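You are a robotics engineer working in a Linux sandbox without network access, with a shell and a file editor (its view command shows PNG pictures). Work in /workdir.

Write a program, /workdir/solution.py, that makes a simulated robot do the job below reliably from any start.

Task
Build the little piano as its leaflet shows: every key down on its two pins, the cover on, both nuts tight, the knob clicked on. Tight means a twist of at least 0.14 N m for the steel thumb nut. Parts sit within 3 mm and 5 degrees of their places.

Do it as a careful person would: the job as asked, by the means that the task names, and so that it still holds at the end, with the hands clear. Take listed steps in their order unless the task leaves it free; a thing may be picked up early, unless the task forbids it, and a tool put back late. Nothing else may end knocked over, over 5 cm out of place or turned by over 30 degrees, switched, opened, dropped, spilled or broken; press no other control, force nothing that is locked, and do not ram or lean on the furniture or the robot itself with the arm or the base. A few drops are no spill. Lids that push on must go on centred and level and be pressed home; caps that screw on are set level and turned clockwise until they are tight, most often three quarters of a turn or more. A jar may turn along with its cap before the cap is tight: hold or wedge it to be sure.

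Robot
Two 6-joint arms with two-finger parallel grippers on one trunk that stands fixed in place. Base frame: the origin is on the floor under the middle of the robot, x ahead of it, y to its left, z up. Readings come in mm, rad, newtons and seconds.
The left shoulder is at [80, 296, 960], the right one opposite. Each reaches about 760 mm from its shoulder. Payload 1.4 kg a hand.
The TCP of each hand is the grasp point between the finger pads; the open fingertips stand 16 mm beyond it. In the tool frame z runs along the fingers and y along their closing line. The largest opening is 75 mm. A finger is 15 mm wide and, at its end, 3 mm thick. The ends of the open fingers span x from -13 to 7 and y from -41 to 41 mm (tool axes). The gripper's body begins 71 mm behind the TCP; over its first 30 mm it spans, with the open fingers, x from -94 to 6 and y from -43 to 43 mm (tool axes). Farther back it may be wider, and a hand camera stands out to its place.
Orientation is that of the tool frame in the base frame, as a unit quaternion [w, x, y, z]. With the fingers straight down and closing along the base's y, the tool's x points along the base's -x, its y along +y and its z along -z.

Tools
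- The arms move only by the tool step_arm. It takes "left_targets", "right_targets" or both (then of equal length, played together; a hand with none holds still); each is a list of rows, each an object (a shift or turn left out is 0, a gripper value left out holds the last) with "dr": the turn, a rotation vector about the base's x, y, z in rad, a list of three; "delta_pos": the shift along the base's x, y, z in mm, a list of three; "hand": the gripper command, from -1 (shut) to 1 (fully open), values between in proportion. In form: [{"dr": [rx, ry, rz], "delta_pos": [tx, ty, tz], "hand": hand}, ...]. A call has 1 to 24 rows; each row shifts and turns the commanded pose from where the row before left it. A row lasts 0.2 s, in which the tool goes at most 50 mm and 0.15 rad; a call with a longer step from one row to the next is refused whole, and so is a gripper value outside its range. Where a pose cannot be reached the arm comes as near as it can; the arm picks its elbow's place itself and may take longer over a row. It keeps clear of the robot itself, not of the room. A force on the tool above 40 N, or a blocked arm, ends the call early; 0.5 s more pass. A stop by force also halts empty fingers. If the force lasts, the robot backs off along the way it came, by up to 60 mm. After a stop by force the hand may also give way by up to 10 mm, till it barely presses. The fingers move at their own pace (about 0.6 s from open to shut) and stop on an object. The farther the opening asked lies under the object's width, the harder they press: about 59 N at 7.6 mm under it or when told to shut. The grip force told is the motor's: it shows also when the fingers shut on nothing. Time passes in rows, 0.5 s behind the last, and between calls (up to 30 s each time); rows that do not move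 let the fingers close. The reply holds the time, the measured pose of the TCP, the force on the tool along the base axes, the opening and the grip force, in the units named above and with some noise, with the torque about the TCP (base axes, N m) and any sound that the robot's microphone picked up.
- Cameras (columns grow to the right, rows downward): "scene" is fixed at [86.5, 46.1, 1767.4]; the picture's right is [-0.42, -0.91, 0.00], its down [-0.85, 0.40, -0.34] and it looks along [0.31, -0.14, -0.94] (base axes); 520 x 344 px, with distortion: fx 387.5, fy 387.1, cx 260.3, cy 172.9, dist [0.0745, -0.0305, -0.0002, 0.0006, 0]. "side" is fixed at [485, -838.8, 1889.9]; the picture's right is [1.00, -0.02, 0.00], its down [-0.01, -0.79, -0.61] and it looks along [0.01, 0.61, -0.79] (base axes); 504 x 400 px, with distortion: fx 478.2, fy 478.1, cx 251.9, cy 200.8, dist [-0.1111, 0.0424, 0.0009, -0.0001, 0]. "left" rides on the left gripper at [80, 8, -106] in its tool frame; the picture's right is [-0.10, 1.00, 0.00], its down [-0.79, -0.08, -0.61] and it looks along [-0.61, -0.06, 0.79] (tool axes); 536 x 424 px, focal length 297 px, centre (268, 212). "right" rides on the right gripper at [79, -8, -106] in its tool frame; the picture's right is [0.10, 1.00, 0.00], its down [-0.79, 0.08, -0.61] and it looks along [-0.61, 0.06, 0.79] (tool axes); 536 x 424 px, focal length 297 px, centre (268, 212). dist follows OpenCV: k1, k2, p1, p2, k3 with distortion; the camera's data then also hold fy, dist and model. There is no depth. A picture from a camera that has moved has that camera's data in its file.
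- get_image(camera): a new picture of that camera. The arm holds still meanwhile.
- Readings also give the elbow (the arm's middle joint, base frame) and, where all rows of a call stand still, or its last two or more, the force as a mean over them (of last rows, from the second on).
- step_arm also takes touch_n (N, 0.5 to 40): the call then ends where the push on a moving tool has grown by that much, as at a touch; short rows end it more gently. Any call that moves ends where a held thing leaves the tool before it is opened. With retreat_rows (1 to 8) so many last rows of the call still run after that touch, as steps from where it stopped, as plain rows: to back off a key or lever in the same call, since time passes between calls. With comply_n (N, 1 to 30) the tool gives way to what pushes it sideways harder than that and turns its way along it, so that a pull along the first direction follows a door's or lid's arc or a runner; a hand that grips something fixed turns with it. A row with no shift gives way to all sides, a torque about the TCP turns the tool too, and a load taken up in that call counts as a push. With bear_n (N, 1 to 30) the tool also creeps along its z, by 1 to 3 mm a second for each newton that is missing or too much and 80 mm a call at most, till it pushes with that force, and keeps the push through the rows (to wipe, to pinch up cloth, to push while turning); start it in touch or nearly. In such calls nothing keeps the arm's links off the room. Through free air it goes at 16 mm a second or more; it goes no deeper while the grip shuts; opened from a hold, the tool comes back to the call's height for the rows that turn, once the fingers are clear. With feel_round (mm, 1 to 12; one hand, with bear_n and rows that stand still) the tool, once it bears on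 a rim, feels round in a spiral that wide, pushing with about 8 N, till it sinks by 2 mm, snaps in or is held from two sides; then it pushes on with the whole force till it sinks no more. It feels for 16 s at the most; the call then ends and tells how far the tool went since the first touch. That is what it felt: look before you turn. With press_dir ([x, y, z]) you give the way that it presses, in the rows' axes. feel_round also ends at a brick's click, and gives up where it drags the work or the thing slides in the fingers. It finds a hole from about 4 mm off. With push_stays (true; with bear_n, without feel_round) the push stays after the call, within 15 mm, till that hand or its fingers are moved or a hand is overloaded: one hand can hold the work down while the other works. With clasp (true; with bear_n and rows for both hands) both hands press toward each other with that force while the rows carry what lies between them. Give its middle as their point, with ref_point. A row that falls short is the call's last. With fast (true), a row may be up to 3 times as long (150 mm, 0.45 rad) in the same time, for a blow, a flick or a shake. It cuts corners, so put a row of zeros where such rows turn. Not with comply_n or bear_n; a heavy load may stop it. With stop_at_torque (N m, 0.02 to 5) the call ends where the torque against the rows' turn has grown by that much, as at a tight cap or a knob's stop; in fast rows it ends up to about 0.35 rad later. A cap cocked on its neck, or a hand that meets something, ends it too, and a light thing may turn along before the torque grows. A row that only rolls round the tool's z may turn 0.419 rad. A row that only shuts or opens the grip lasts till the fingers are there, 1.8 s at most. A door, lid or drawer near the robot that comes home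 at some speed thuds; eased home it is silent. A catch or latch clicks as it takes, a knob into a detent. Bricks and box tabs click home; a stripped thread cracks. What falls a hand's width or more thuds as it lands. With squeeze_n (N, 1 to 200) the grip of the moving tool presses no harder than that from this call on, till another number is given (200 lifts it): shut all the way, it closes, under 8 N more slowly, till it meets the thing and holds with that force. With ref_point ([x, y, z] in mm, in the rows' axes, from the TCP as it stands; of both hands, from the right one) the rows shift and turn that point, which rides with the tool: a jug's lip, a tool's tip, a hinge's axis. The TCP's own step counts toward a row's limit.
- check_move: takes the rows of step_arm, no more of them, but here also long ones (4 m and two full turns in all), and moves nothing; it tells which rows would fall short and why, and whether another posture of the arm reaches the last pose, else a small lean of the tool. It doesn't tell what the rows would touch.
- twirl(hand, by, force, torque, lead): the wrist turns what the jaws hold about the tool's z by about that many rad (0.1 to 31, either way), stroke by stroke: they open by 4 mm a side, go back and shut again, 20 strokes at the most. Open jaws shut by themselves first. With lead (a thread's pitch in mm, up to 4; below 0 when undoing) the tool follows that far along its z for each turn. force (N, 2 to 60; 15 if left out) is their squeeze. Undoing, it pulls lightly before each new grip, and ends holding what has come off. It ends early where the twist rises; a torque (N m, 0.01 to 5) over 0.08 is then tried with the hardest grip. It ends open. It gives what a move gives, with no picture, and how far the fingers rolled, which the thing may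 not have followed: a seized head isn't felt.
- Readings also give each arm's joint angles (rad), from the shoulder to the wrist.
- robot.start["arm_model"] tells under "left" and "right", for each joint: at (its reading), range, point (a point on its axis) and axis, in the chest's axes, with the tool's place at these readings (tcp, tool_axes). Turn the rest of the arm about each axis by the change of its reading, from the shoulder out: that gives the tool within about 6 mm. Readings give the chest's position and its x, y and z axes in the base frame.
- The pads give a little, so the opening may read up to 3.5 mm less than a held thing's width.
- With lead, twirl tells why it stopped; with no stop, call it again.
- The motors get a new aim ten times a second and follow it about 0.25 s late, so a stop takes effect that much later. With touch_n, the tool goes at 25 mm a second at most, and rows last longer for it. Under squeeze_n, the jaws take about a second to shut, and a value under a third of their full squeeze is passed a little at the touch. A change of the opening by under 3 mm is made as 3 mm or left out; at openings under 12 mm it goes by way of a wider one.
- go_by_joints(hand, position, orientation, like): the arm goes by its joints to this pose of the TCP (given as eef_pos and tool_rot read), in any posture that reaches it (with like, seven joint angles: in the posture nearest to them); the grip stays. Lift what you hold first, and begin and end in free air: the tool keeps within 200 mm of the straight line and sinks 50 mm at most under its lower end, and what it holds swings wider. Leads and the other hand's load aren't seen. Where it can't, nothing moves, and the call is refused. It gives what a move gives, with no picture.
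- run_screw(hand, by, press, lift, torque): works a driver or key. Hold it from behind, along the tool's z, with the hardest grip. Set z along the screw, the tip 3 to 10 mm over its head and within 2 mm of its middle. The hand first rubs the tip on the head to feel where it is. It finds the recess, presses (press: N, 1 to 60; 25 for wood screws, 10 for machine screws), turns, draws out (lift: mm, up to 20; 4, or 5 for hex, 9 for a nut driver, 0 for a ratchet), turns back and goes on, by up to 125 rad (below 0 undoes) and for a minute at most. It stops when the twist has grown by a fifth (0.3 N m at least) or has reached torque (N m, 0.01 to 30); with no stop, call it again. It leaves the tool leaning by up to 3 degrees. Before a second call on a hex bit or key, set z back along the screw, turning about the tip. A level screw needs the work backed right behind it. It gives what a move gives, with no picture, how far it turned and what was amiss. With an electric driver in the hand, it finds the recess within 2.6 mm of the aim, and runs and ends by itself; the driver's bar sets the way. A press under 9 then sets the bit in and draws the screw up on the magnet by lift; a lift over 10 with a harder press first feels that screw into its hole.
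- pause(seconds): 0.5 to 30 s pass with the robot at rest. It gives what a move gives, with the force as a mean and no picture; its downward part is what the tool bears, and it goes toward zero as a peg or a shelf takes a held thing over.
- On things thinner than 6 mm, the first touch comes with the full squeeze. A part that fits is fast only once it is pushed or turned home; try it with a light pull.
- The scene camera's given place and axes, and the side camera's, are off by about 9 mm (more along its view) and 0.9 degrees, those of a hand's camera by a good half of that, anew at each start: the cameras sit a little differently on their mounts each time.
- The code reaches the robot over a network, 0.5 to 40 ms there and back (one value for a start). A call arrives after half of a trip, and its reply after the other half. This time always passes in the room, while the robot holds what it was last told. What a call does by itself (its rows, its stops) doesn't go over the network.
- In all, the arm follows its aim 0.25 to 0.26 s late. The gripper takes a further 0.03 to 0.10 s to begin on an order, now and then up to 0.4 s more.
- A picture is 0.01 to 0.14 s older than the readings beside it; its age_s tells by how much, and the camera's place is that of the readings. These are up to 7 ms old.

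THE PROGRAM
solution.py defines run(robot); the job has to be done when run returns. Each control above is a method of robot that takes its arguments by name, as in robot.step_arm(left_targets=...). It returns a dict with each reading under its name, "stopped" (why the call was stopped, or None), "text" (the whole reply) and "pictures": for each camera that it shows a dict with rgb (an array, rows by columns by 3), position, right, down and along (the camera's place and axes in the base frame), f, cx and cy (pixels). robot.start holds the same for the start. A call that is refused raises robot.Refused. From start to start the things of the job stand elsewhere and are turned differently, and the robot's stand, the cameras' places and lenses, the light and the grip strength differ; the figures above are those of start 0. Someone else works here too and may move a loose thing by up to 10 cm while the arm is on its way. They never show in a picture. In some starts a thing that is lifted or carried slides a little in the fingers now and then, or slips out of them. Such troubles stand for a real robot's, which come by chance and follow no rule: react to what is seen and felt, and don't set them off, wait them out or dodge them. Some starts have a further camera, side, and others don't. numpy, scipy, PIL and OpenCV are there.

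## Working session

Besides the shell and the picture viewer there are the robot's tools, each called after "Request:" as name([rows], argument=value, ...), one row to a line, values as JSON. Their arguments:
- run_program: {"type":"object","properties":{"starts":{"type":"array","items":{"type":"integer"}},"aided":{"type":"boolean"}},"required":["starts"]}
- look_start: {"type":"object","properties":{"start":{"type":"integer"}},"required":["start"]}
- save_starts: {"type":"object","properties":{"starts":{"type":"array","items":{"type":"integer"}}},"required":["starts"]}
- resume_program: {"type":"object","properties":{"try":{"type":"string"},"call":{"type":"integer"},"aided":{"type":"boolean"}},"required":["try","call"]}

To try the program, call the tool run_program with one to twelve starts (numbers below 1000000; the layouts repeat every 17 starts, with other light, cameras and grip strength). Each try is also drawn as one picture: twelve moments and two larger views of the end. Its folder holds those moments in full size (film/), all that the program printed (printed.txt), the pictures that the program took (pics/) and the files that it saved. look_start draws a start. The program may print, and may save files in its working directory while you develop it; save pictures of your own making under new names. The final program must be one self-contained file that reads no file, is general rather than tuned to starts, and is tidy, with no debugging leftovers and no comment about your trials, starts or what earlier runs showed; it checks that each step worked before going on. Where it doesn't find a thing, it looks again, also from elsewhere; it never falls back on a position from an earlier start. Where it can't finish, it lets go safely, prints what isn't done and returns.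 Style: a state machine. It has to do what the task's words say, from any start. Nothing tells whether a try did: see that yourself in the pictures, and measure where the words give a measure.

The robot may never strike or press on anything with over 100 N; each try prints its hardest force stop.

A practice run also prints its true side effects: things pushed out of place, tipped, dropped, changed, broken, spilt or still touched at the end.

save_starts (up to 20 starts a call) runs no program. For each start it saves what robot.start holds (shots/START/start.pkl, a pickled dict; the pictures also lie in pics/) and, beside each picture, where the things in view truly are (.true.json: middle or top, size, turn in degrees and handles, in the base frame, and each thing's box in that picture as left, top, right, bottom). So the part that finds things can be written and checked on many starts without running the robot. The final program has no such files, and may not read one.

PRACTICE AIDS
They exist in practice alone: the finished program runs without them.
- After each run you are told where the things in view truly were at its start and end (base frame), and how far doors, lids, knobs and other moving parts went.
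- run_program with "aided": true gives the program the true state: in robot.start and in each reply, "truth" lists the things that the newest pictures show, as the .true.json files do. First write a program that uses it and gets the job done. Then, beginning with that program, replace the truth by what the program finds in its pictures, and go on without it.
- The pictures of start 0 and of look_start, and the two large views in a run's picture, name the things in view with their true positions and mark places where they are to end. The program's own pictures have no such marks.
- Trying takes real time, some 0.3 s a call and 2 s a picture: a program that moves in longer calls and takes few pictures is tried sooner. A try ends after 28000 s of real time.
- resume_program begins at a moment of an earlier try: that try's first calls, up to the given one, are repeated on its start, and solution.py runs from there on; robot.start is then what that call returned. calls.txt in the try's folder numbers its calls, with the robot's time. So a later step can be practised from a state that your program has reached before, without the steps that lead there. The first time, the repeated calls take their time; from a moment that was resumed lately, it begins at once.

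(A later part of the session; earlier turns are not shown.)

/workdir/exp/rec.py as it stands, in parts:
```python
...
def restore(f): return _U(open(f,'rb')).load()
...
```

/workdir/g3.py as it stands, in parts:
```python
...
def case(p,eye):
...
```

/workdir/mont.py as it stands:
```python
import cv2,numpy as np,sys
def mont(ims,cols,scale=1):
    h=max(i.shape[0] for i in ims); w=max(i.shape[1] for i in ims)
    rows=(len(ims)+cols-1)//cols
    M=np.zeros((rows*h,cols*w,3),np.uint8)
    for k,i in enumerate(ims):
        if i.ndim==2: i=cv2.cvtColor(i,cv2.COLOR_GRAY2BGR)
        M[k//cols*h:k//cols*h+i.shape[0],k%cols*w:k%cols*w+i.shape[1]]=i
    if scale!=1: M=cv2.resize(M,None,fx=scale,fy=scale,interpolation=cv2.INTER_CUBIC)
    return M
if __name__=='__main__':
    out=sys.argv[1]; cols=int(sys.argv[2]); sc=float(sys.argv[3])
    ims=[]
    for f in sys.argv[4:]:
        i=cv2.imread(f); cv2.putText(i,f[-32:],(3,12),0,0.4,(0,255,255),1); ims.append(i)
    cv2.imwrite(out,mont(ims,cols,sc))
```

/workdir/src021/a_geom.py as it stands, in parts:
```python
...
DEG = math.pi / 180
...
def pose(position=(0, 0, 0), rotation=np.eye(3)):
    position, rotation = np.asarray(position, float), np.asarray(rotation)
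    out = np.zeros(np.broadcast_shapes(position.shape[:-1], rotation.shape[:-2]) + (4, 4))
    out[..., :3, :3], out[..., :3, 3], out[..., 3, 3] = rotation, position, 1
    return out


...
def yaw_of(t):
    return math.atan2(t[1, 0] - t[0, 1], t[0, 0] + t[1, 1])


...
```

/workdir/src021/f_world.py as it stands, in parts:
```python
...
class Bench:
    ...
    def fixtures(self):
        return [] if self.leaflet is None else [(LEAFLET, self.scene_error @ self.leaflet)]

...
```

View /workdir/runs/021_start55/film.png

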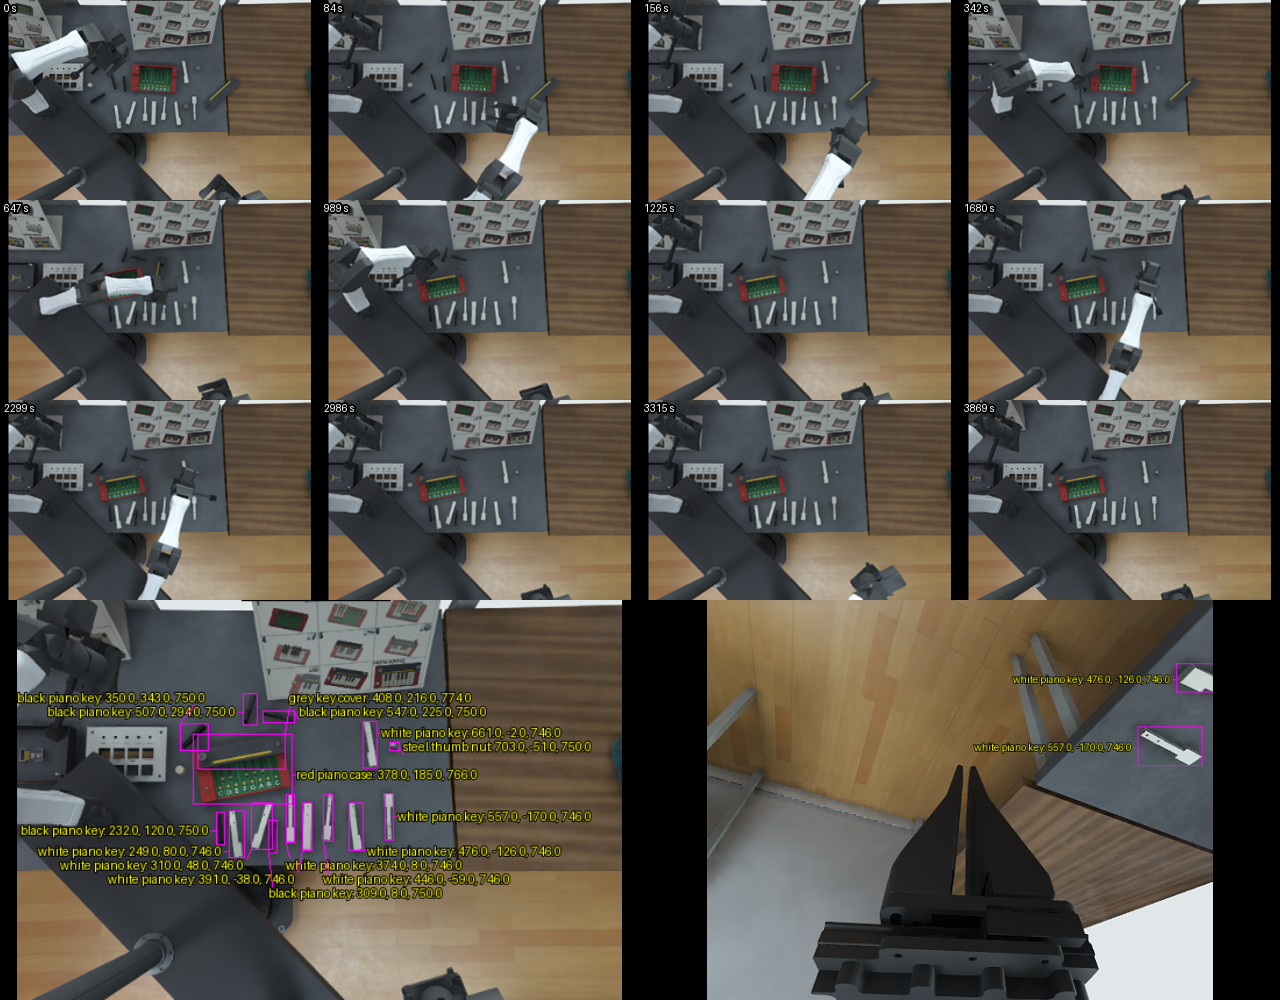

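```bash
cd /workdir && cat dev.py pm2.py x6.py bed.py t5.py; sed -n 1,245p src/b_shapes.py
```

```text
import glob,pickle,sys,time,json
import numpy as np
np.set_printoptions(suppress=True,linewidth=200,precision=2)
from mont import mont
for _f in sorted(glob.glob('/workdir/src/*.py')): exec(compile(open(_f).read(),_f,'exec'))
def drawfit(im,view,shape,at,others=(),sc=2,col=(0,255,0)):
    s,_=view.visible(shape,at,others)
    if len(s):
        for u in (view.project(view.trace(s,at)[0])+.5)*sc-.5: cv2.circle(im,tuple((u*16).astype(int).tolist()),14,col,-1,cv2.LINE_AA,4)
def canvas(view,sc=2,g=0.75):
    return cv2.resize((255*(view.rgb[...,::-1]/255)**g).astype(np.uint8),None,fx=sc,fy=sc,interpolation=cv2.INTER_CUBIC)
def label(im,view,p,t,sc=2):
    u=view.project(p)*sc;return (im.shape[1]-int(u[0]),im.shape[0]-int(u[1])),t
def truth(s):
    th={}
    for f in glob.glob(f'/workdir/shots/{s%17}/pics/*.true.json'):
        for t in json.load(open(f))['things']: th[(t['name'],tuple(t['centre']))]=t
    return list(th.values())
def truepose(t,shape):
    return flat_pose(*t['centre'][:2],740,t['yaw']*DEG)@pose(-shape.middle)
exec(open('/workdir/exp/rec.py').read())
def load(d,ck=None):
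    import re
    L=pickle.load(open(d+'/log.pkl','rb'))
    ck=ck or max(glob.glob(d+'/ck*.pkl'),key=lambda f:int(re.findall(r'ck(\d+)',f)[0]))
    return L,restore(ck)
def views(L,b,lo=0,hi=10**9):
    """yields (call,arm,view) with arm.stance set"""
    for a in b.arms: a.read(L[0][2])
    for i,(n,kw,o) in enumerate(L):
        if isinstance(o,str): continue
        if 'left_eef_pos' in o:
            for a in b.arms: a.read(o)
        if n=='get_image' and kw['camera'] in('left','right') and lo<=i<=hi:
            a=b.arms[kw['camera']=='right'];v=View(o['pictures'][a.side]);v.mask_gripper(a.model.mount(),a.width);yield i,a,v
def up(im,t=''):
    im=cv2.rotate(im,cv2.ROTATE_180);cv2.putText(im,str(t),(3,14),0,.5,(0,255,255),1);return im
# pm2.py cols scale run:lo-hi[:n] ... ; env CROP
from dev import *
ims=[];sc=float(sys.argv[2]);c=[int(x) for x in os.environ.get('CROP','0,0,536,424').split(',')]
for a in sys.argv[3:]:
    p=a.split(':');d=glob.glob('runs/*'+p[0])[-1] if not p[0].startswith('0') else glob.glob('runs/'+p[0]+'*')[0]
    import re
    L=pickle.load(open(d+'/log.pkl','rb'));base=int(re.findall(r'\[(\d+)',open(d+'/notes.txt').read())[0]) if L[0][2]['time_s']>.01 else 0
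    lo,hi=map(int,p[1].split('-'));K=[i for i in range(lo,min(hi+1,len(L)+base)) if L[i-base][0]=='get_image' and L[i-base][1]['camera'] in('left','right')]
    if len(p)>2: K=[K[j] for j in np.linspace(0,len(K)-1,int(p[2])).astype(int)]
    for i in K:
        rgb=list(L[i-base][2]['pictures'].values())[0]['rgb']
        im=cv2.rotate((255*(rgb[...,::-1]/255)**.75).astype(np.uint8),cv2.ROTATE_180)[c[1]:c[3],c[0]:c[2]];im=cv2.resize(im,None,fx=sc,fy=sc,interpolation=cv2.INTER_CUBIC);cv2.putText(im,f'{p[0][-2:]} {i}',(3,14),0,.5,(0,255,255),1);ims.append(im)
cv2.imwrite('v/a.png',mont(ims,int(sys.argv[1])))
# x6.py seed:layout ... : draws the state at each fetch / failure
from bed import *
ims=[]
for arg in sys.argv[1:]:
    sd,n=arg.split(':');n=int(n)
    b,P=make(n,None if sd=='-' else n+int(sd));m=Assembly.__new__(Assembly);m.bench=b;m.planner=P;m.count=m.moves=0
    for it in range(70):
        try: s=m.choose()
        except Trouble as e: ims.append(draw(b,P,t=f'{arg} {e}'));break
        p=m.plan
        if s is State.FINISH: break
        if s is State.MOUNT: p[0].sit(b.case,m.step.seat);b.marks+=[p[0]]*(p[0].shape in WHITES);m.count+=1;m.moves=0
        if s is State.FERRY: p[0].lay(p[2],1,.01)
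        if s is State.FETCH: ims.append(draw(b,P,[(p[0].shape,p[3][-1])],f'{arg} {p[1].arm.side} {p[2].round()}'));p[0].lay(p[3][-1],1,.01)
        if s is State.MOVE_CASE: b.case.lay(p[1],1,.01)
cv2.imwrite('v/a.png',mont(ims,3))
from dev import *
class Fake:
    def __init__(s,n): s.start=pickle.load(open(f'/workdir/shots/{n}/start.pkl','rb'))
LEAF={}
def make(n,seed=None):
    rng=np.random.default_rng(seed);b=Bench(Fake(n));T=truth(n);cf=f'/workdir/v/leaf{n}.pkl'
    tc=[t for t in T if 'case' in t['name']][0];b.case=Thing(b.belief,CASE,truepose(tc,CASE))
    if not os.path.exists(cf):
        p=b.robot.start['pictures']['scene'];v=View(p);pickle.dump(v.locate(LEAFLET,camera_pose(p),table_spots(b.case.pose[:2,3],420,8),(),b.case.pose[:3,3]),open(cf,'wb'))
    b.leaflet=pickle.load(open(cf,'rb'))
    if b.leaflet is None: b.leaflet=load('runs/014_start5')[1].leaflet
    W=[KEY_C,KEY_D,KEY_E,KEY_C,KEY_D,KEY_D,KEY_E,KEY_TOP]
    for t in T:
        s=W.pop(rng.integers(len(W))) if 'white piano' in t['name'] and W else {'black piano key':BLACK,'grey key cover':COVER,'steel thumb nut':NUT}.get(t['name'])
        if s: b.parts.append(Thing(b.belief,s,truepose(t,s)))
    for t in b.parts: t.sightings=1
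    P=Planner(b)
    while b.missing():
        s=b.missing()[0];at=flat_pose(*rng.uniform((150,-550),(700,550)),TABLE,rng.uniform(0,6.3))
        if P.inside(s,at[None])[0] and outline_gaps(s,at[None],b.solids())[0]>25: b.parts.append(Thing(b.belief,s,at));b.parts[-1].sightings=1
    if seed is not None:
        for a in b.arms:
            for ix in (a.model.offset,a.model.footing): b.belief.mean[ix]=b.belief.first_sigma[ix]*rng.standard_normal(6)*.8
    return b,P
def draw(b,P,extra=(),t=''):
    im=np.full((400,560,3),255,np.uint8);f=lambda p:np.c_[280-p[:,1]*.4,390-p[:,0]*.4].astype(np.int32)
    for s,at in b.fixtures(): cv2.polylines(im,[f(carry(at,s.outline()))],True,(200,150,0))
    for x in b.things: cv2.polylines(im,[f(carry(x.pose,x.shape.outline()))],True,(0,0,255) if x is b.case else (0,0,0) if x.shape is BLACK else (0,140,0));cv2.circle(im,tuple(f(x.pose[None,:3,3])[0].tolist()),1,(0,0,0))
    for s,at in extra: cv2.polylines(im,[f(carry(at,s.outline()))],True,(255,0,255))
    for a in b.arms: cv2.circle(im,tuple(f(a.kinematics.base[None])[0].tolist()),int(490*.4),(200,200,200))
    cv2.putText(im,str(t),(3,14),0,.5,(0,0,0),1);return im
if __name__=='__main__':
    ims=[]
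    for n in range(17):
        b,P=make(n);t0=time.time()
        seats=''.join('.LRB'[sum(np.isfinite(P.seat_costs(a,s)[0]).any()<<k for k,a in enumerate(b.arms))] for s in STEPS)
        no=[t for t in b.things if not any(np.isfinite(P.pick_costs(a,t)[0]).any() for a in b.arms)]
        print(n,seats,b.case.middle[:2].round(),round(yaw_of(b.case.pose)/DEG),[(t.shape.name[:5],int(min(np.linalg.norm((t.middle-a.kinematics.base)[:2]) for a in b.arms))) for t in no],round(time.time()-t0,1))
        ims.append(cv2.resize(draw(b,P,[(t.shape,t.pose) for t in no],n),None,fx=.7,fy=.7,interpolation=cv2.INTER_AREA))
    cv2.imwrite('v/a.png',mont(ims,4))
from bed import *
for n in [int(x) for x in sys.argv[2:]] or range(17):
    b,P=make(n,None if sys.argv[1]=='-' else n+int(sys.argv[1]));m=Assembly.__new__(Assembly);m.bench=b;m.planner=P;m.count=m.moves=0;t0=time.time();out=[]
    for it in range(70):
        try: s=m.choose()
        except Trouble as e: out.append(f'!!{m.count} {e}');break
        p=m.plan
        if s is State.FINISH: break
        if s is State.MOUNT: p[0].sit(b.case,m.step.seat);b.marks+=[p[0]]*(p[0].shape in WHITES);m.count+=1;m.moves=0;out.append(p[1].arm.side[0].upper())
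        if s is State.FERRY: p[0].lay(p[2],1,.01);out.append('f' if p[0].shape is m.step.shape else 'c')
        if s is State.FETCH: p[0].lay(p[3][-1],1,.01);out.append(f"<{p[0].shape.name[:3]}{180-tilt_of(p[1].pose)/DEG:.0f} {carry(inv(p[3][0]),P.hooked[-1])[:2].round()}>")
        if s is State.MOVE_CASE: out.append(f'M({np.linalg.norm(carry(p[1],CASE.middle)-b.case.middle):.0f},{wrap(yaw_of(p[1])-yaw_of(b.case.pose))/DEG:.0f})');b.case.lay(p[1],1,.01)
    print(n,''.join(out),round(time.time()-t0),flush=True)


# --------------------------------------------------------------------------
# The kit. Every frame has its origin on the thing's underside; x runs from
# the low to the high notes, y from the keys' fronts to their tails.
# --------------------------------------------------------------------------
TABLE = 740.0
BOARD = 13.8
CHEEK = 25.4
PITCH = 21.0
KEY_PLAY = 1.8 * DEG
PIN_ROW = 100.0
PIN_TOP = 31.8
TOWER = 37.9
STUD_TOP = 53.0
STUDS = ((-96.0, 103.0), (96.0, 103.0))
SHAFT = (-104.0, 25.0)
SHAFT_TOP = 34.5
WHITE_X = [(i - 3.5) * PITCH for i in range(8)]
BLACK_X = [(i - 3) * PITCH for i in (0, 1, 3, 4, 5)]
NOWHERE = np.zeros(3)

# How a face stands out from what lies beyond its edge.
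BRIGHT, DARK, ANY, RED = range(4)


class Shape:
    """A rigid thing as the boxes that it fills and as samples of its edges.

    An edge runs with its face on the left. It shows while that face is turned to
    the eye and the face behind it, if one is given, is turned away.
    """

    def __init__(self, name, boxes, tints=(), turns=True):
        self.name, self.tints, self.turns = name, tints, turns
        self.boxes = np.array(boxes, float).reshape(-1, 2, 3)
        self.samples, self.holes, self.bores = np.zeros((0, 15)), [], []

    def add(self, points, tangents, contrast, facing, backing=NOWHERE, radius=0.0):
        columns = [np.broadcast_to(c, (len(points), 3)) for c in (points, tangents, facing, backing)]
        group = self.samples[-1, 14] + 1 if len(self.samples) else 0
        extra = np.tile([radius, contrast, group], (len(points), 1))
        self.samples = np.vstack([self.samples, np.hstack(columns + [extra])])

    def edge(self, a, b, contrast, facing=NOWHERE, backing=NOWHERE, radius=0.0):
        a, b = np.array(a, float), np.array(b, float)
        length = np.linalg.norm(b - a)
        trim = min(1.5, 0.3 * length)
        steps = np.linspace(trim, length - trim, max(2, round(1.5 * math.sqrt(length))))
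        self.add(a + steps[:, None] * unit(b - a), unit(b - a), contrast, facing, backing, radius)

    def face(self, outline, z, contrast):
        for a, b in zip(outline, np.roll(outline, -1, 0)):
            self.edge((*a, z), (*b, z), contrast, UP)

    def walls(self, outline, z0, z1, contrast, radius=0.0, rim=False):
        """The foot of each wall, its upright outlines and, with rim, its top outline."""
        corners = np.c_[outline, np.zeros(len(outline))]
        ends = np.roll(corners, -1, 0)
        normals = unit(np.cross(ends - corners, UP))
        for i, (a, b, normal) in enumerate(zip(corners, ends, normals)):
            self.edge(a + z0 * UP, b + z0 * UP, contrast, normal, radius=radius)
            after = normals[(i + 1) % len(normals)]
            if np.cross(normal, after)[2] > 0:
                self.edge(b + z0 * UP, b + z1 * UP, contrast, normal, after, radius)
                self.edge(b + z1 * UP, b + z0 * UP, contrast, after, normal, radius)
            if rim:
                self.edge(a + z1 * UP, b + z1 * UP, contrast, UP, normal, radius)

    def ring(self, centre, radius, contrast, count=10, part="top"):
        """A circle: a whole top, only its far half, or the near half of a foot.

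        With a radius under zero the face lies outside it.
        """
        out = turn(2, (np.arange(count) + 0.5) * 2 * math.pi / count)[:, :, 0]
        self.add(centre + abs(radius) * out, np.sign(radius) * np.cross(UP, out), contrast,
                 out if part == "foot" else UP, out if part == "far" else NOWHERE)

    def hole(self, centre, radius, count=8, contrast=DARK):
        self.ring(centre, radius, contrast, count)
        self.holes.append(self.samples[-1, 14])
        self.bores.append((*centre[:2], 0))

    def post(self, centre, radius, z0, z1, contrast):
        self.edge((*centre, z0), (*centre, z1), contrast, radius=radius)
        self.edge((*centre, z1), (*centre, z0), contrast, radius=radius)

    def outline(self, margin=0.0):
        (x0, y0, _), (x1, y1, _) = self.boxes[:, 0].min(0), self.boxes[:, 1].max(0)
        return np.c_[rectangle(x0 - margin, x1 + margin, y0 - margin, y1 + margin), np.zeros(4)]

    def rim(self, step=8.0):
        """Points all round its outline, a little over its underside."""
        corners = self.outline() + 3 * UP
        return np.vstack([np.linspace(a, b, math.ceil(np.linalg.norm(b - a) / step), endpoint=False)
                          for a, b in zip(corners, np.roll(corners, -1, 0))])

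    @property
    def height(self):
        return self.boxes[:, 1, 2].max()

    @property
    def middle(self):
        return self.outline().mean(0)


def rectangle(x0, x1, y0, y1):
    return np.array([(x0, y0), (x1, y0), (x1, y1), (x0, y1)], float)


def white_key(name, left, right):
    """A key whose tail spans left..right; the origin lies between its two holes."""
    outline = [(-10, -100), (10, -100)]
    outline += [(10, -63.5), (right, -63.5)] if right < 10 else []
    outline += [(right, 20), (left, 20)]
    outline += [(left, -63.5), (-10, -63.5)] if left > -10 else []
    shape = Shape(name, [(-10, -100, 0, 10, -63.5, 12), (left, -100, 0, right, 20, 12)],
                  [("light", (0, y, 12)) for y in (-40, -90, -65, -22, 0)])
    shape.face(outline, 12, BRIGHT)
    shape.walls(outline, 0, 12, BRIGHT)
    for y in (-12, 12):
        shape.hole((0, y, 12), 1.6)
    return shape


def black_key():
    shape = Shape("black key", [(-5.1, -63, 0, 5.1, 20, 12), (-4.5, -59, 0, 4.5, -23.7, 20.6)],
                  [("shade", (0, y, 8)) for y in (-21.5, -55, -38, -4, 13)])
    shape.walls(rectangle(-5.1, 5.1, -62.8, 20), 0, 12, DARK)
    for a, b in itertools.pairwise([(5.3, -23), (5.3, 20.1), (-5.3, 20.1), (-5.3, -23)]):
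        shape.edge((*a, 12), (*b, 12), ANY, UP)
    shape.face(rectangle(-4.3, 4.3, -58.4, -24.1), 20.6, ANY)
    for y in (-12, 12):
        shape.hole((0, y, 12.1), 1.55, 12)
    return shape


def key_cover():
    shape = Shape("cover", [(-107, -25, 11, 107, 25, 14), (-84, -20, 0, 84, 10, 11)],
                  [("yellow", (x, -16, 14)) for x in (0, -60, 60, -30, 30)])
    shape.face(rectangle(-75, 75, -18.7, -13.3), 14.2, BRIGHT)
    shape.face(rectangle(-107, 107, -25, 25), 13.85, ANY)
    for x, _ in STUDS:
        shape.hole((x, 0, 13.9), 3.3, 12)
    return shape


def thumb_nut():
    shape = Shape("nut", [(-10.5, -10.5, 0, 10.5, 10.5, 15)],
                  [("spot", (0, 0, 15))] + [("steel", (x, y, 15)) for x, y in rectangle(-5, 5, -5, 5)], False)
    shape.hole((0, 0, 15), 2.95, 16)
    shape.ring((0, 0, 14.5), 10.25, ANY, 24, "far")
    shape.ring((0, 0, 14.2), 10.35, ANY, 24, "foot")
    shape.post((0, 0), 10.3, 4.5, 14, ANY)
    return shape


def volume_knob():
    shape = Shape("knob", [(-11, -11, 0, 11, 11, 17)], [("cream", (0, 0, 17))], False)
    shape.ring((0, 0, 17), 10.65, BRIGHT, 24)
    shape.ring((0, 0, 0), 11, BRIGHT, 20, "foot")
    shape.post((0, 0), 11, 0, 10, BRIGHT)
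    shape.bores.append(NOWHERE)
    return shape


def piano_case():
    shape = Shape("case", [(-122, -6, 0, 108, 128, BOARD), (-122, 122.7, 0, 108, 128, TOWER),
                           (-122, -6, 0, -85.2, 128, CHEEK), (85.2, -6, 0, 108, 128, CHEEK),
                           (-122, 78, 0, -85.2, 128, TOWER), (85.2, 78, 0, 108, 128, TOWER)],
                  [("red", (-104, 50, CHEEK)), ("green", (-7, 61, BOARD)), ("red", (97, 40, CHEEK)),
                   ("red", (-104, 5, CHEEK)), ("red", (97, 5, CHEEK)), ("red", (0, 125, TOWER))])
    left, right, front, back, inner, low, high = -120.95, 106.95, -4.9, 126.8, 86.2, CHEEK - 1, TOWER - 1
    shape.walls(rectangle(left, right, front, back), 4.2, low, RED, 1.0)
    for a, b, z in (((left, 77), (left, front), low), ((left, front), (-inner, front), low),
                    ((-inner, front), (-inner, 77), low), ((-inner, 79), (-inner, 122), high),
                    ((inner, 122), (inner, 79), high), ((inner, 77), (inner, front), low),
                    ((inner, front), (right, front), low), ((right, front), (right, 77), low),
                    ((right, 79), (right, back), high), ((right, back), (left, back), high),
                    ((left, back), (left, 79), high), ((-85, 123.7), (85, 123.7), high),
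                    ((-85, front), (85, front), BOARD - 1)):
        a, b = np.array((*a, z), float), np.array((*b, z), float)
        shape.edge(a, b, RED, UP, unit(np.cross(b - a, UP)), 1.0)
    shape.face(rectangle(-84.1, 84.1, -1, 120.8)[::-1], BOARD, RED)
    for x in WHITE_X:
        shape.ring((x, 25.6, BOARD), 4.34, RED, 8)
    for x in BLACK_X:
        shape.ring((x, 47.9, BOARD), 3.6, RED, 8)
    shape.ring((*SHAFT, SHAFT_TOP), -2.9, RED, 14, "far")
    shape.edge((left, 78.3, TOWER - 0.3), (-inner, 78.3, TOWER - 0.3), ANY, UP)
    shape.edge((inner, 78.3, TOWER - 0.3), (right, 78.3, TOWER - 0.3), ANY, UP)
    return shape


def leaflet():
    """The sheet, with its drawings, leans back from its foot over a flight of boxes."""
    lean = pose((0, 0, 2), turn(0, 60 * DEG))
    shape = Shape("leaflet", [(-212, 0.58 * z, z - 13, 212, 170, z) for z in range(13, 261, 13)],
                  [("pale", carry(lean, (x, y, 0))) for x, y in ((75, 150), (-60, 165), (-185, 40))])
    drawing = np.array([(-178.5, 206), (-105, 186.5), (-88.5, 226), (-163.5, 241.5)])
    outlines = [drawing + shift for shift in ((0, 0), (134, 0), (268, 0), (0, -87), (134, -87), (268, -87))]
    outlines += [[(-57, 38.5), (38, 12), (57.5, 64), (-36, 87.5)], rectangle(76, 193.5, 11, 79)]
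    for outline, contrast in [(rectangle(-210, 210, 0, 297), BRIGHT)] + [(o, DARK) for o in outlines]:
        corners = carry(lean, np.c_[outline, np.zeros(4)])
        for a, b in zip(corners, np.roll(corners, -1, 0)):
            shape.edge(a, b, contrast, lean[:3, 2])
    return shape


LEAFLET = leaflet()
CASE, BLACK, COVER, NUT, KNOB = piano_case(), black_key(), key_cover(), thumb_nut(), volume_knob()
KEY_C = white_key("white key C/F", -10, 4.5)
KEY_D = white_key("white key D/G/A", -4.5, 4.5)
KEY_E = white_key("white key E/B", -4.5, 10)
KEY_TOP = white_key("top white key", -10, 10)
WHITES = (KEY_C, KEY_D, KEY_E, KEY_TOP)
KEYS = WHITES + (BLACK,)

# A finger's outline in the tool frame, y counted from its pad: the back edge from the
# body to the tip, then the outer ridge back to the body.
FINGER = np.array([(-70, 3.2, -58), (-45, 1.8, -30.4), (-7.15, -0.37, 11.7), (5.8, 0, 13.35),
                   (5.8, 2.7, 13.35), (5.6, 7.58, -13.3), (5.9, 24.35, -54.5), (6, 25, -70)])


def finger_outlines(width):
    return [(FINGER + (0, width / 2, 0)) * (1, side, 1) for side in (1, -1)]


def fingertips_at(point, rotations, normal=NOWHERE):
    """Tool poses that set the lowest bit of the shut fingertips on a point, or just off it along a normal."""
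    tips = np.vstack([outline[2:5] for outline in finger_outlines(0)]) @ np.swapaxes(rotations, -1, -2)
    lowest = tips[..., 2:].min(-2, keepdims=True)
    weights = np.exp(lowest - tips[..., 2:])
    middle = (weights * tips).sum(-2) / weights.sum(-2)
    middle[..., 2:] = lowest[..., 0, :]
    bulge = np.where(tips[..., 2] < lowest[..., 0] + 4, (middle[..., None, :] - tips) @ normal, 0).max(-1)
    return pose(point - middle + (bulge[..., None] + 4) * normal, rotations)


def finger_shape(width):
    shape = Shape("fingers", [])
    for outline in finger_outlines(width):
        for a, b in zip(outline[1:6], outline[2:7]):
            shape.edge(a, b, ANY)
    return shape
```

View /workdir/runs/021_start59/film.png

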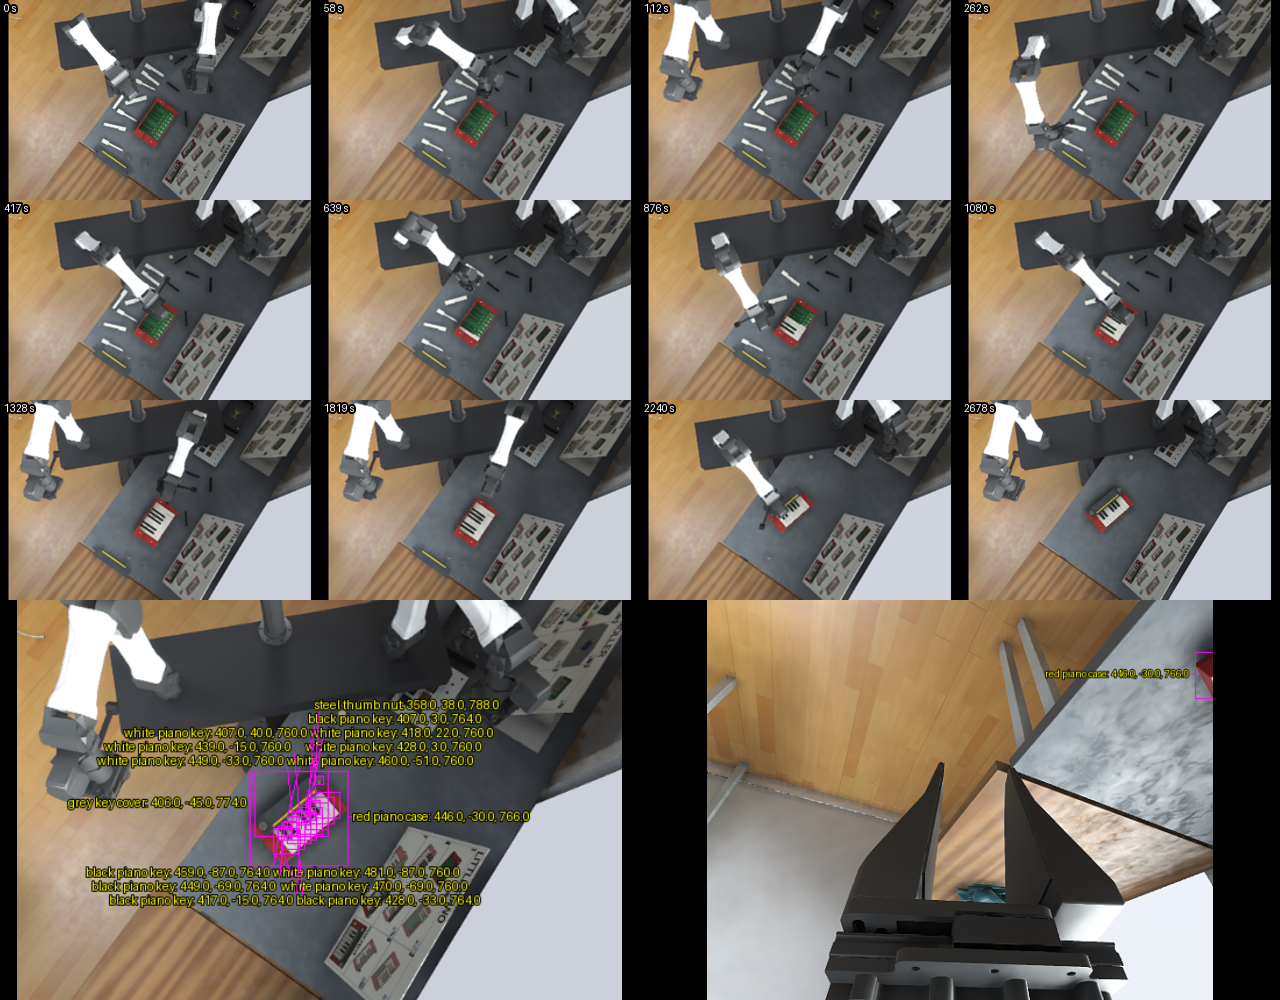

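```bash
cd /workdir && cat > y1.py <<'EOF'
from dev import *
import re
out={}
for d in sorted(glob.glob('runs/014_start*')+glob.glob('runs/020_start*')+glob.glob('runs/021_start*')):
    n=int(re.findall(r'start(\d+)',d)[0])
    cks=sorted(glob.glob(d+'/ck*.pkl'),key=lambda f:int(re.findall(r'ck(\d+)',f)[0]))
    if not cks: continue
    try:
        m=restore(cks[0]);m2=restore(cks[-1])
    except Exception as e: print(d,e);continue
    b=getattr(m,'bench',m);b2=getattr(m2,'bench',m2)
    def mid(t):
        try: return t.pose
        except Exception: return None
    P=[(t.shape.name,mid(t)) for t in b.parts]
    for name in ('knob','nut','black key'):
        want={'knob':1,'nut':2,'black key':5}[name]
        for t in b2.parts:
            if t.shape.name==name and sum(p[0]==name for p in P)<want and t.carrier is None and t.holder is None and all(np.linalg.norm(p[1][:2,3]-t.pose[:2,3])>15 for p in P): P.append((name,t.pose))
    out.setdefault(n%17,[]).append((d,P,b.case.pose,b.fixtures()[0][1]))
    print(n%17,d[5:],len(P),[(p[0],p[1][:2,3].round().tolist()) for p in P if p[0] in('knob','nut')],'leaf',b.fixtures()[0][1][:2,3].round(),round(yaw_of(b.fixtures()[0][1])/DEG))
pickle.dump(out,open('v/layouts.pkl','wb'))
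EOF
python y1.py | sort -n | cut -c1-170
```

```text
0 014_start0 16 [('nut', [476.0, -158.0]), ('nut', [515.0, -112.0]), ('knob', [292.0, 182.0])] leaf [683. 140.] -39
0 020_start34 16 [('nut', [477.0, -156.0]), ('nut', [515.0, -109.0]), ('knob', [291.0, 184.0])] leaf [688. 143.] -39
0 021_start51 17 [('nut', [472.0, -146.0]), ('nut', [510.0, -98.0]), ('knob', [282.0, 191.0])] leaf [680. 153.] -38
1 014_start1 17 [('nut', [271.0, 82.0]), ('knob', [475.0, 106.0]), ('nut', [413.0, -343.0])] leaf [680. -55.] -89
2 021_start53 17 [('nut', [404.0, -408.0]), ('nut', [186.0, -513.0]), ('knob', [452.0, 97.0])] leaf [ 596. -292.] -82
3 020_start37 17 [('knob', [262.0, 206.0]), ('nut', [605.0, -205.0]), ('nut', [729.0, -149.0])] leaf [680. 235.] -48
3 021_start54 17 [('knob', [264.0, 200.0]), ('nut', [602.0, -215.0]), ('nut', [726.0, -160.0])] leaf [679. 222.] -48
4 020_start38 17 [('nut', [529.0, -127.0]), ('knob', [260.0, 305.0]), ('nut', [722.0, -33.0])] leaf [711. 145.] -40
4 021_start55 17 [('knob', [261.0, 302.0]), ('nut', [527.0, -133.0]), ('nut', [720.0, -40.0])] leaf [712. 137.] -41
5 014_start5 16 [('nut', [612.0, -64.0]), ('nut', [453.0, -101.0]), ('knob', [225.0, 314.0])] leaf [523. 292.] -45
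5 020_start39 17 [('nut', [453.0, -96.0]), ('knob', [222.0, 318.0]), ('nut', [612.0, -58.0])] leaf [520. 298.] -45
5 021_start56 17 [('nut', [451.0, -102.0]), ('nut', [610.0, -65.0]), ('knob', [222.0, 313.0])] leaf [524. 290.] -46
6 020_start40 17 [('nut', [648.0, -268.0]), ('nut', [615.0, -334.0]), ('knob', [243.0, -61.0])] leaf [624. 168.] -51
6 021_start57 17 [('knob', [245.0, -62.0]), ('nut', [651.0, -267.0]), ('nut', [618.0, -334.0])] leaf [626. 168.] -51
7 020_start41 17 [('knob', [341.0, 325.0]), ('nut', [578.0, -22.0]), ('nut', [567.0, -248.0])] leaf [616. 285.] -44
7 021_start58 17 [('nut', [576.0, -10.0]), ('nut', [568.0, -236.0]), ('knob', [336.0, 334.0])] leaf [612. 298.] -43
8 020_start42 17 [('nut', [660.0, -189.0]), ('knob', [168.0, 144.0]), ('nut', [703.0, -108.0])] leaf [661. 106.] -44
8 021_start59 14 [('nut', [704.0, -115.0]), ('nut', [662.0, -196.0]), ('knob', [170.0, 138.0])] leaf [663. 101.] -45
9 020_start43 17 [('nut', [434.0, -121.0]), ('knob', [357.0, 191.0]), ('nut', [505.0, -203.0])] leaf [666. 238.] -45
9 021_start60 17 [('knob', [361.0, 192.0]), ('nut', [509.0, -203.0]), ('nut', [438.0, -120.0])] leaf [671. 234.] -45
10 020_start44 17 [('knob', [546.0, 129.0]), ('nut', [565.0, -340.0]), ('nut', [674.0, -323.0])] leaf [687.  80.] -41
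10 021_start61 17 [('knob', [544.0, 134.0]), ('nut', [566.0, -335.0]), ('nut', [675.0, -317.0])] leaf [687.  86.] -41
11 020_start45 17 [('knob', [322.0, 359.0]), ('nut', [646.0, -132.0]), ('nut', [569.0, -219.0])] leaf [687. 181.] -48
11 021_start62 17 [('nut', [564.0, -225.0]), ('knob', [324.0, 355.0]), ('nut', [642.0, -138.0])] leaf [687. 177.] -49
12 020_start46 17 [('nut', [371.0, -194.0]), ('knob', [458.0, 214.0]), ('nut', [615.0, -258.0])] leaf [650. 119.] -44
14 020_start48 17 [('knob', [310.0, 284.0]), ('nut', [614.0, -141.0]), ('nut', [502.0, -237.0])] leaf [680. 150.] -44
16 014_start16 17 [('nut', [355.0, -487.0]), ('knob', [433.0, -53.0]), ('nut', [217.0, -590.0])] leaf [ 595. -434.] -84
```

```bash
cd /workdir && cat src/a_geom.py | sed -n 20,175p; sed -n 1,207p src/d_belief.py
```

```text
def turn(axis, angle):
    """Rotation matrices about axis 0, 1 or 2; angle may be an array."""
    c, s = np.cos(angle), np.sin(angle)
    i, j = (axis + 1) % 3, (axis + 2) % 3
    out = np.zeros(np.shape(c) + (3, 3))
    out[..., axis, axis] = 1
    out[..., i, i] = out[..., j, j] = c
    out[..., i, j], out[..., j, i] = -s, s
    return out


def rot_exp(vector):
    return cv2.Rodrigues(np.asarray(vector, float))[0]


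def rot_log(matrix):
    return Rotation.from_matrix(matrix).as_rotvec()


def pose(position=(0, 0, 0), rotation=np.eye(3)):
    position, rotation = np.asarray(position, float), np.asarray(rotation)
    out = np.zeros(np.broadcast_shapes(position.shape[:-1], rotation.shape[:-2]) + (4, 4))
    out[..., :3, :3], out[..., :3, 3], out[..., 3, 3] = rotation, position, 1
    return out


def flat_pose(x, y, z, yaw):
    return pose((x, y, z), turn(2, yaw))


def inv(t):
    rotation = np.swapaxes(t[..., :3, :3], -1, -2)
    return pose(-(rotation @ t[..., :3, 3:])[..., 0], rotation)


def carry(t, points):
    """Points moved by a pose, or by each of a stack of poses."""
    shift = t[:3, 3] if t.ndim == 2 else t[..., None, :3, 3]
    return np.asarray(points, float) @ np.swapaxes(t[..., :3, :3], -1, -2) + shift


def shifted(t, offset):
    out = t.copy()
    out[..., :3, 3] += offset
    return out


def twist_pose(twist):
    return pose(twist[:3], rot_exp(twist[3:]))


def pose_twist(t):
    return np.r_[t[:3, 3], rot_log(t[:3, :3])]


def adjoint(t):
    """Carries twists (shift, turn) from the frame t to its parent frame."""
    out = np.zeros((6, 6))
    out[:3, :3] = out[3:, 3:] = t[:3, :3]
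    out[:3, 3:] = np.cross(t[:3, 3], t[:3, :3].T).T
    return out


def yaw_of(t):
    return math.atan2(t[1, 0] - t[0, 1], t[0, 0] + t[1, 1])


def tilt_of(t):
    return math.acos(np.clip(t[2, 2], -1, 1))


def wrap(angle):
    return (angle + math.pi) % (2 * math.pi) - math.pi


def unit(v):
    return v / np.maximum(np.linalg.norm(v, axis=-1, keepdims=True), 1e-9)


def tool_turn(yaw, pitch=0.0, roll=0.0):
    """Fingers down, closing across the heading yaw, their tips pitched ahead."""
    return turn(2, yaw) @ turn(0, roll) @ turn(1, -np.asarray(pitch)) @ FINGERS_DOWN


# --------------------------------------------------------------------------
# Arm kinematics: base turn, three pitch joints, wrist swing, tool roll
# --------------------------------------------------------------------------
class Kinematics:
    JOINTS = [0, 1, 3, 4, 5, 6]
    ZERO = np.array([0, 0, 1, 1, 1, 0]) * math.pi / 2
    AXES = (2, 1, 1, 1, 0, 2)

    def __init__(self, model, chest):
        """Derives the link lengths from the model by turning it to ZERO."""
        at, limits, points, axes = (np.array(model[key], float)[self.JOINTS]
                                    for key in ("at", "range", "point", "axis"))
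        t, places, self.sign = pose(chest), [], np.ones(6)
        for i, axis in enumerate(unit(axes)):
            places.append(carry(t, points[i]))
            self.sign[i] = np.sign((t[:3, :3] @ axis)[self.AXES[i]])
            rotation = rot_exp(axis * (self.ZERO[i] - at[i]))
            t = t @ pose(points[i] - rotation @ points[i], rotation)
        tcp = carry(t, model["tcp"])
        self.base = np.r_[places[0][:2], places[1][2]]
        wrist = np.r_[places[5][:2], places[4][2]]
        chain = [self.base, places[1], places[2], places[3], wrist, wrist, tcp]
        self.links = np.diff(chain, axis=0) * [1, 0, 1]
        self.limits = np.sort((limits - self.ZERO[:, None]) * self.sign[:, None], axis=1)
        self.straight = -math.atan2(self.links[2, 0], self.links[2, 2])
        self.limits[2, 0] = max(self.limits[2, 0], self.straight + 0.25)

    def from_reading(self, angles):
        return (np.array(angles)[self.JOINTS] - self.ZERO) * self.sign

    def frames(self, q):
        """The six joints' frames and the tool's pose; q may be a stack."""
        q = np.asarray(q, float)
        place, rotation, out = self.base, np.eye(3), []
        for i in range(6):
            rotation = rotation @ turn(self.AXES[i], q[..., i])
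            out.append(pose(place, rotation))
            place = place + rotation @ self.links[i]
        return out + [pose(place, rotation @ FINGERS_DOWN)]

    def forward(self, q):
        return self.frames(q)[-1]

    def jacobian(self, q):
        frames = self.frames(q)
        axes = np.array([f[:3, k] for f, k in zip(frames, self.AXES)])
        arms = frames[6][:3, 3] - np.array([f[:3, 3] for f in frames[:6]])
        return np.vstack([np.cross(axes, arms).T, axes.T])

    def inverse(self, t):
        """Joint angles for tool poses; the elbow is straight for those out of reach."""
        rotation = t[..., :3, :3] @ FINGERS_DOWN
        wrist = t[..., :3, 3] - rotation @ self.links[5] - self.base
        heading = np.arctan2(wrist[..., 1], wrist[..., 0])
        local = turn(2, -heading) @ rotation
        pitch = np.arctan2(local[..., 0, 2], local[..., 2, 2])
        swing = -np.arcsin(np.clip(local[..., 1, 2], -1, 1))
        roll = np.arctan2(local[..., 1, 0], local[..., 1, 1])
        drop = -self.links[3, 2]
        x = np.hypot(wrist[..., 0], wrist[..., 1]) - self.links[0, 0] + drop * np.sin(pitch)
        z = wrist[..., 2] + drop * np.cos(pitch)
        upper, fore = np.linalg.norm(self.links[1:3], axis=1)
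        cosine = (x * x + z * z - upper ** 2 - fore ** 2) / (2 * upper * fore)
        bend = np.arccos(np.clip(cosine, -1, 1))
        shoulder = np.arctan2(x, z) - np.arctan2(fore * np.sin(bend), upper + fore * np.cos(bend))
        elbow = bend + self.straight
        return np.stack([heading, shoulder, elbow, pitch - shoulder - elbow, swing, roll], -1)

    def room(self, q):
        """How far (rad) the joints stay from their limits and from a straight elbow."""
        return np.minimum(q - self.limits[:, 0], self.limits[:, 1] - q).min(-1)


# --------------------------------------------------------------------------
# One Kalman filter holds the arms' true build and the things' places
# --------------------------------------------------------------------------
class Belief:
    def __init__(self):
        self.mean, self.cov = np.zeros(0), np.zeros((0, 0))
        self.first_mean, self.first_sigma = np.zeros(0), np.zeros(0)

    def allot(self, sigma, mean=0.0):
        """Adds unknowns and returns their indices."""
        index = len(self.mean) + np.arange(len(sigma))
        mean = np.broadcast_to(mean, len(sigma))
        self.mean, self.first_mean = np.r_[self.mean, mean], np.r_[self.first_mean, mean]
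        self.first_sigma = np.r_[self.first_sigma, sigma]
        self.cov = np.pad(self.cov, (0, len(sigma)))
        self.cov[index, index] = np.square(sigma)
        return index

    def fade(self, index, kept):
        """Lets unknowns of zero mean drift, keeping only a share of what is known."""
        self.mean[index] *= kept
        self.cov[index] *= kept
        self.cov[:, index] *= kept
        self.cov[index, index] += (1 - kept ** 2) * self.first_sigma[index] ** 2

    def surprise(self, rows, gap):
        return gap @ np.linalg.solve(rows @ self.cov @ rows.T + np.eye(len(gap)), gap)

    def absorb(self, rows, gap):
        """Takes in readings of unit noise; a surprising one counts for less."""
        noise = max(1.0, self.surprise(rows, gap) / 20) ** 2
        shared = rows @ self.cov
        gain = np.linalg.solve(shared @ rows.T + noise * np.eye(len(gap)), shared).T
        self.mean = self.mean + gain @ gap
        self.cov = self.cov - gain @ shared
        self.cov = (self.cov + self.cov.T) / 2


# Joint readings, and on which side of its play each joint rests (-1..1).
Stance = namedtuple("Stance", "q play")


class ArmModel:
    """Where the tool and the camera truly are for given joint readings."""

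    def __init__(self, belief, start, side):
        self.belief = belief
        self.kinematics = Kinematics(start["arm_model"][side], start["chest position"])
        self.given_mount = inv(read_pose(start, side)) @ camera_pose(start["pictures"][side])
        self.offset = belief.allot([3.5 * DEG] * 6)
        self.footing = belief.allot([10, 10, 10, 1.5 * DEG, 1.5 * DEG, 0.1 * DEG])
        self.mounting = belief.allot([4.5] * 3 + [0.55 * DEG] * 3)
        self.play = belief.allot(np.array([8, 3, 3, 4, 8, 8]) * 0.01 * DEG,
                                 np.array([13, 0, 0, 0, 6, 6]) * 0.01 * DEG)
        self.sag = belief.allot([0.5 * DEG] * 3)
        self.slop = belief.allot([0.08 * DEG, 0.06 * DEG, 0.06 * DEG] + [0.12 * DEG] * 3)
        self.pictured = Stance(np.zeros(6), np.zeros(6))

    def mount(self):
        return self.given_mount @ twist_pose(self.belief.mean[self.mounting])

    def base(self):
        at = self.kinematics.base
        return pose(at) @ twist_pose(self.belief.mean[self.footing]) @ pose(-at)

    def kept(self, q):
        """How much of the slop that the last picture showed still holds at q."""
        return np.exp(-np.linalg.norm(q - self.pictured.q, axis=-1, keepdims=True) / 0.3)

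    def levers(self, q):
        frames = self.kinematics.frames(q)
        reach = [np.linalg.norm(f[..., :2, 3] - self.kinematics.base[:2], axis=-1) for f in frames]
        return np.stack([(reach[5] + reach[6]) / 2 - reach[i] for i in (1, 2, 3)], -1) / 400

    def deviation(self, q, play):
        x = self.belief.mean
        out = x[self.offset] - x[self.play] * play + x[self.slop] * self.kept(q)
        out[..., 1:4] += x[self.sag] * self.levers(q)
        return out

    def tool(self, stance):
        return self.base() @ self.kinematics.forward(stance.q + self.deviation(*stance))

    def angles_for(self, tool, play=0.0):
        """The readings that bring the tool to true poses, and the room that they leave."""
        true = self.kinematics.inverse(inv(self.base()) @ tool)
        q = true - self.deviation(true - self.belief.mean[self.offset], play)
        elbow_room, wrist_room = true[..., 2] - self.kinematics.straight - 0.15, -10 * DEG - true[..., 3]
        return q, np.minimum(self.kinematics.room(q), np.minimum(elbow_room, wrist_room))

    def camera_motion(self, stance):
        """The camera's twist in the base frame for a change of each unknown."""
        frames = self.base() @ np.array(self.kinematics.frames(stance.q + self.deviation(*stance)))
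        screws = np.array([adjoint(f)[:, 3 + k] for f, k in zip(frames, Kinematics.AXES)]).T
        out = np.zeros((6, len(self.belief.mean)))
        out[:, self.offset] = out[:, self.slop] = screws
        out[:, self.play] = -screws * stance.play
        out[:, self.sag] = screws[:, 1:4] * self.levers(stance.q)
        out[:, self.footing] = adjoint(self.base() @ pose(self.kinematics.base))
        out[:, self.mounting] = adjoint(frames[6] @ self.mount())
        return out

    def begin_picture(self, stance):
        moved = np.abs(stance.q - self.pictured.q).max() > 0.0012
        self.belief.fade(self.slop, self.kept(stance.q)[0] * (0.8 if moved else 0.99))
        self.pictured = stance


def read_pose(reply, side):
    w, x, y, z = reply[side + "_tool_rot"]
    return pose(reply[side + "_eef_pos"], Rotation.from_quat([x, y, z, w]).as_matrix())


class Thing:
    """A part of the kit. It lies on the table, is held by an arm or sits on the case."""

    def __init__(self, belief, shape, at, sigma=(30, 30, 0.3)):
        self.belief, self.shape = belief, shape
        self.holder = self.grip = self.carrier = self.seat = None
        self.index = belief.allot(sigma, (*at[:2, 3], yaw_of(at)))
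        self.sightings = self.misses = 0
        self.failed_holds = []

    @property
    def pose(self):
        if self.holder:
            return self.holder.tool @ self.grip
        x, y, yaw = self.belief.mean[self.index]
        if self.carrier:
            return self.carrier.pose @ self.seat @ flat_pose(x, y, 0, yaw)
        return flat_pose(x, y, TABLE, yaw)

    @property
    def lean(self):
        """The angle by which a seated part stands askew."""
        return self.belief.mean[self.index[2]]

    @property
    def middle(self):
        return carry(self.pose, self.shape.middle)

    @property
    def loose(self):
        return not (self.holder or self.carrier)

    def motion(self):
        """Its twist in the base frame for a change of each unknown."""
        out = self.carrier.motion() if self.carrier else np.zeros((6, len(self.belief.mean)))
        out[:, self.index] = adjoint(self.pose if self.carrier else pose(self.pose[:3, 3]))[:, [0, 1, 5]]
        return out

    def doubt(self, shift, angle):
        """Allows for the thing having been moved by about so much."""
        self.belief.cov[self.index, self.index] += np.square([shift, shift, angle])

    def lay(self, at, shift, angle):
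        self.holder = self.carrier = None
        self.belief.fade(self.index, 0.0)
        self.belief.mean[self.index] = *at[:2, 3], yaw_of(at)
        self.belief.cov[self.index, self.index] = np.square([shift, shift, angle])

    def sit(self, case, seat):
        """Takes it to be on its seat, somewhere within the play of its bores."""
        self.lay(np.eye(4), 0.25, (0.2 if self.shape is COVER else 1.4) * DEG)
        self.carrier, self.seat = case, seat


def sighting_rows(model, stance, thing):
    """Where the camera should see the thing, and how that twists with each unknown."""
    at = thing.pose
    rows = adjoint(inv(at)) @ (thing.motion() - model.camera_motion(stance))
    return inv(model.tool(stance) @ model.mount()) @ at, rows


def sighting_equation(model, stance, thing, fit):
    """A fit of a thing (of the fingers, for None) as a reading for the filter."""
    if thing is None:
        expected, rows = inv(model.mount()), np.zeros((6, len(model.belief.mean)))
        rows[:, model.mounting] = -adjoint(model.mount())
        wobble = spread_of(0.3, 0.25 * DEG)
    else:
        expected, rows = sighting_rows(model, stance, thing)
        wobble = spread_of(0.04, 0.03 * DEG) if thing.shape is CASE else spread_of(0.3, 0.35 * DEG)
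    noise = np.linalg.cholesky(np.eye(6) + fit.root @ wobble @ fit.root.T)
    gap = fit.target - fit.root @ pose_twist(inv(fit.pose) @ expected)
    return np.linalg.solve(noise, fit.root @ rows), np.linalg.solve(noise, gap)


def spread_of(shift, angle):
    return np.diag(np.r_[np.broadcast_to(shift, 3), np.broadcast_to(angle, 3)] ** 2.0)


def replay(belief, shots):
    """Runs the filter over the shots again, linearised about its present mean."""
    about, equations = belief.mean.copy(), []
    for model, stance, sightings in shots:
        about[model.slop] = 0
    belief.mean = about.copy()
    for model, stance, sightings in shots:
        equations.append([sighting_equation(model, stance, *s) for s in sightings])
    belief.mean, belief.cov = belief.first_mean.copy(), np.diag(belief.first_sigma ** 2)
    for (model, stance, _), shot in zip(shots, equations):
        model.begin_picture(stance)
        for rows, gap in shot:
            belief.absorb(rows, gap - rows @ (belief.mean - about))
```

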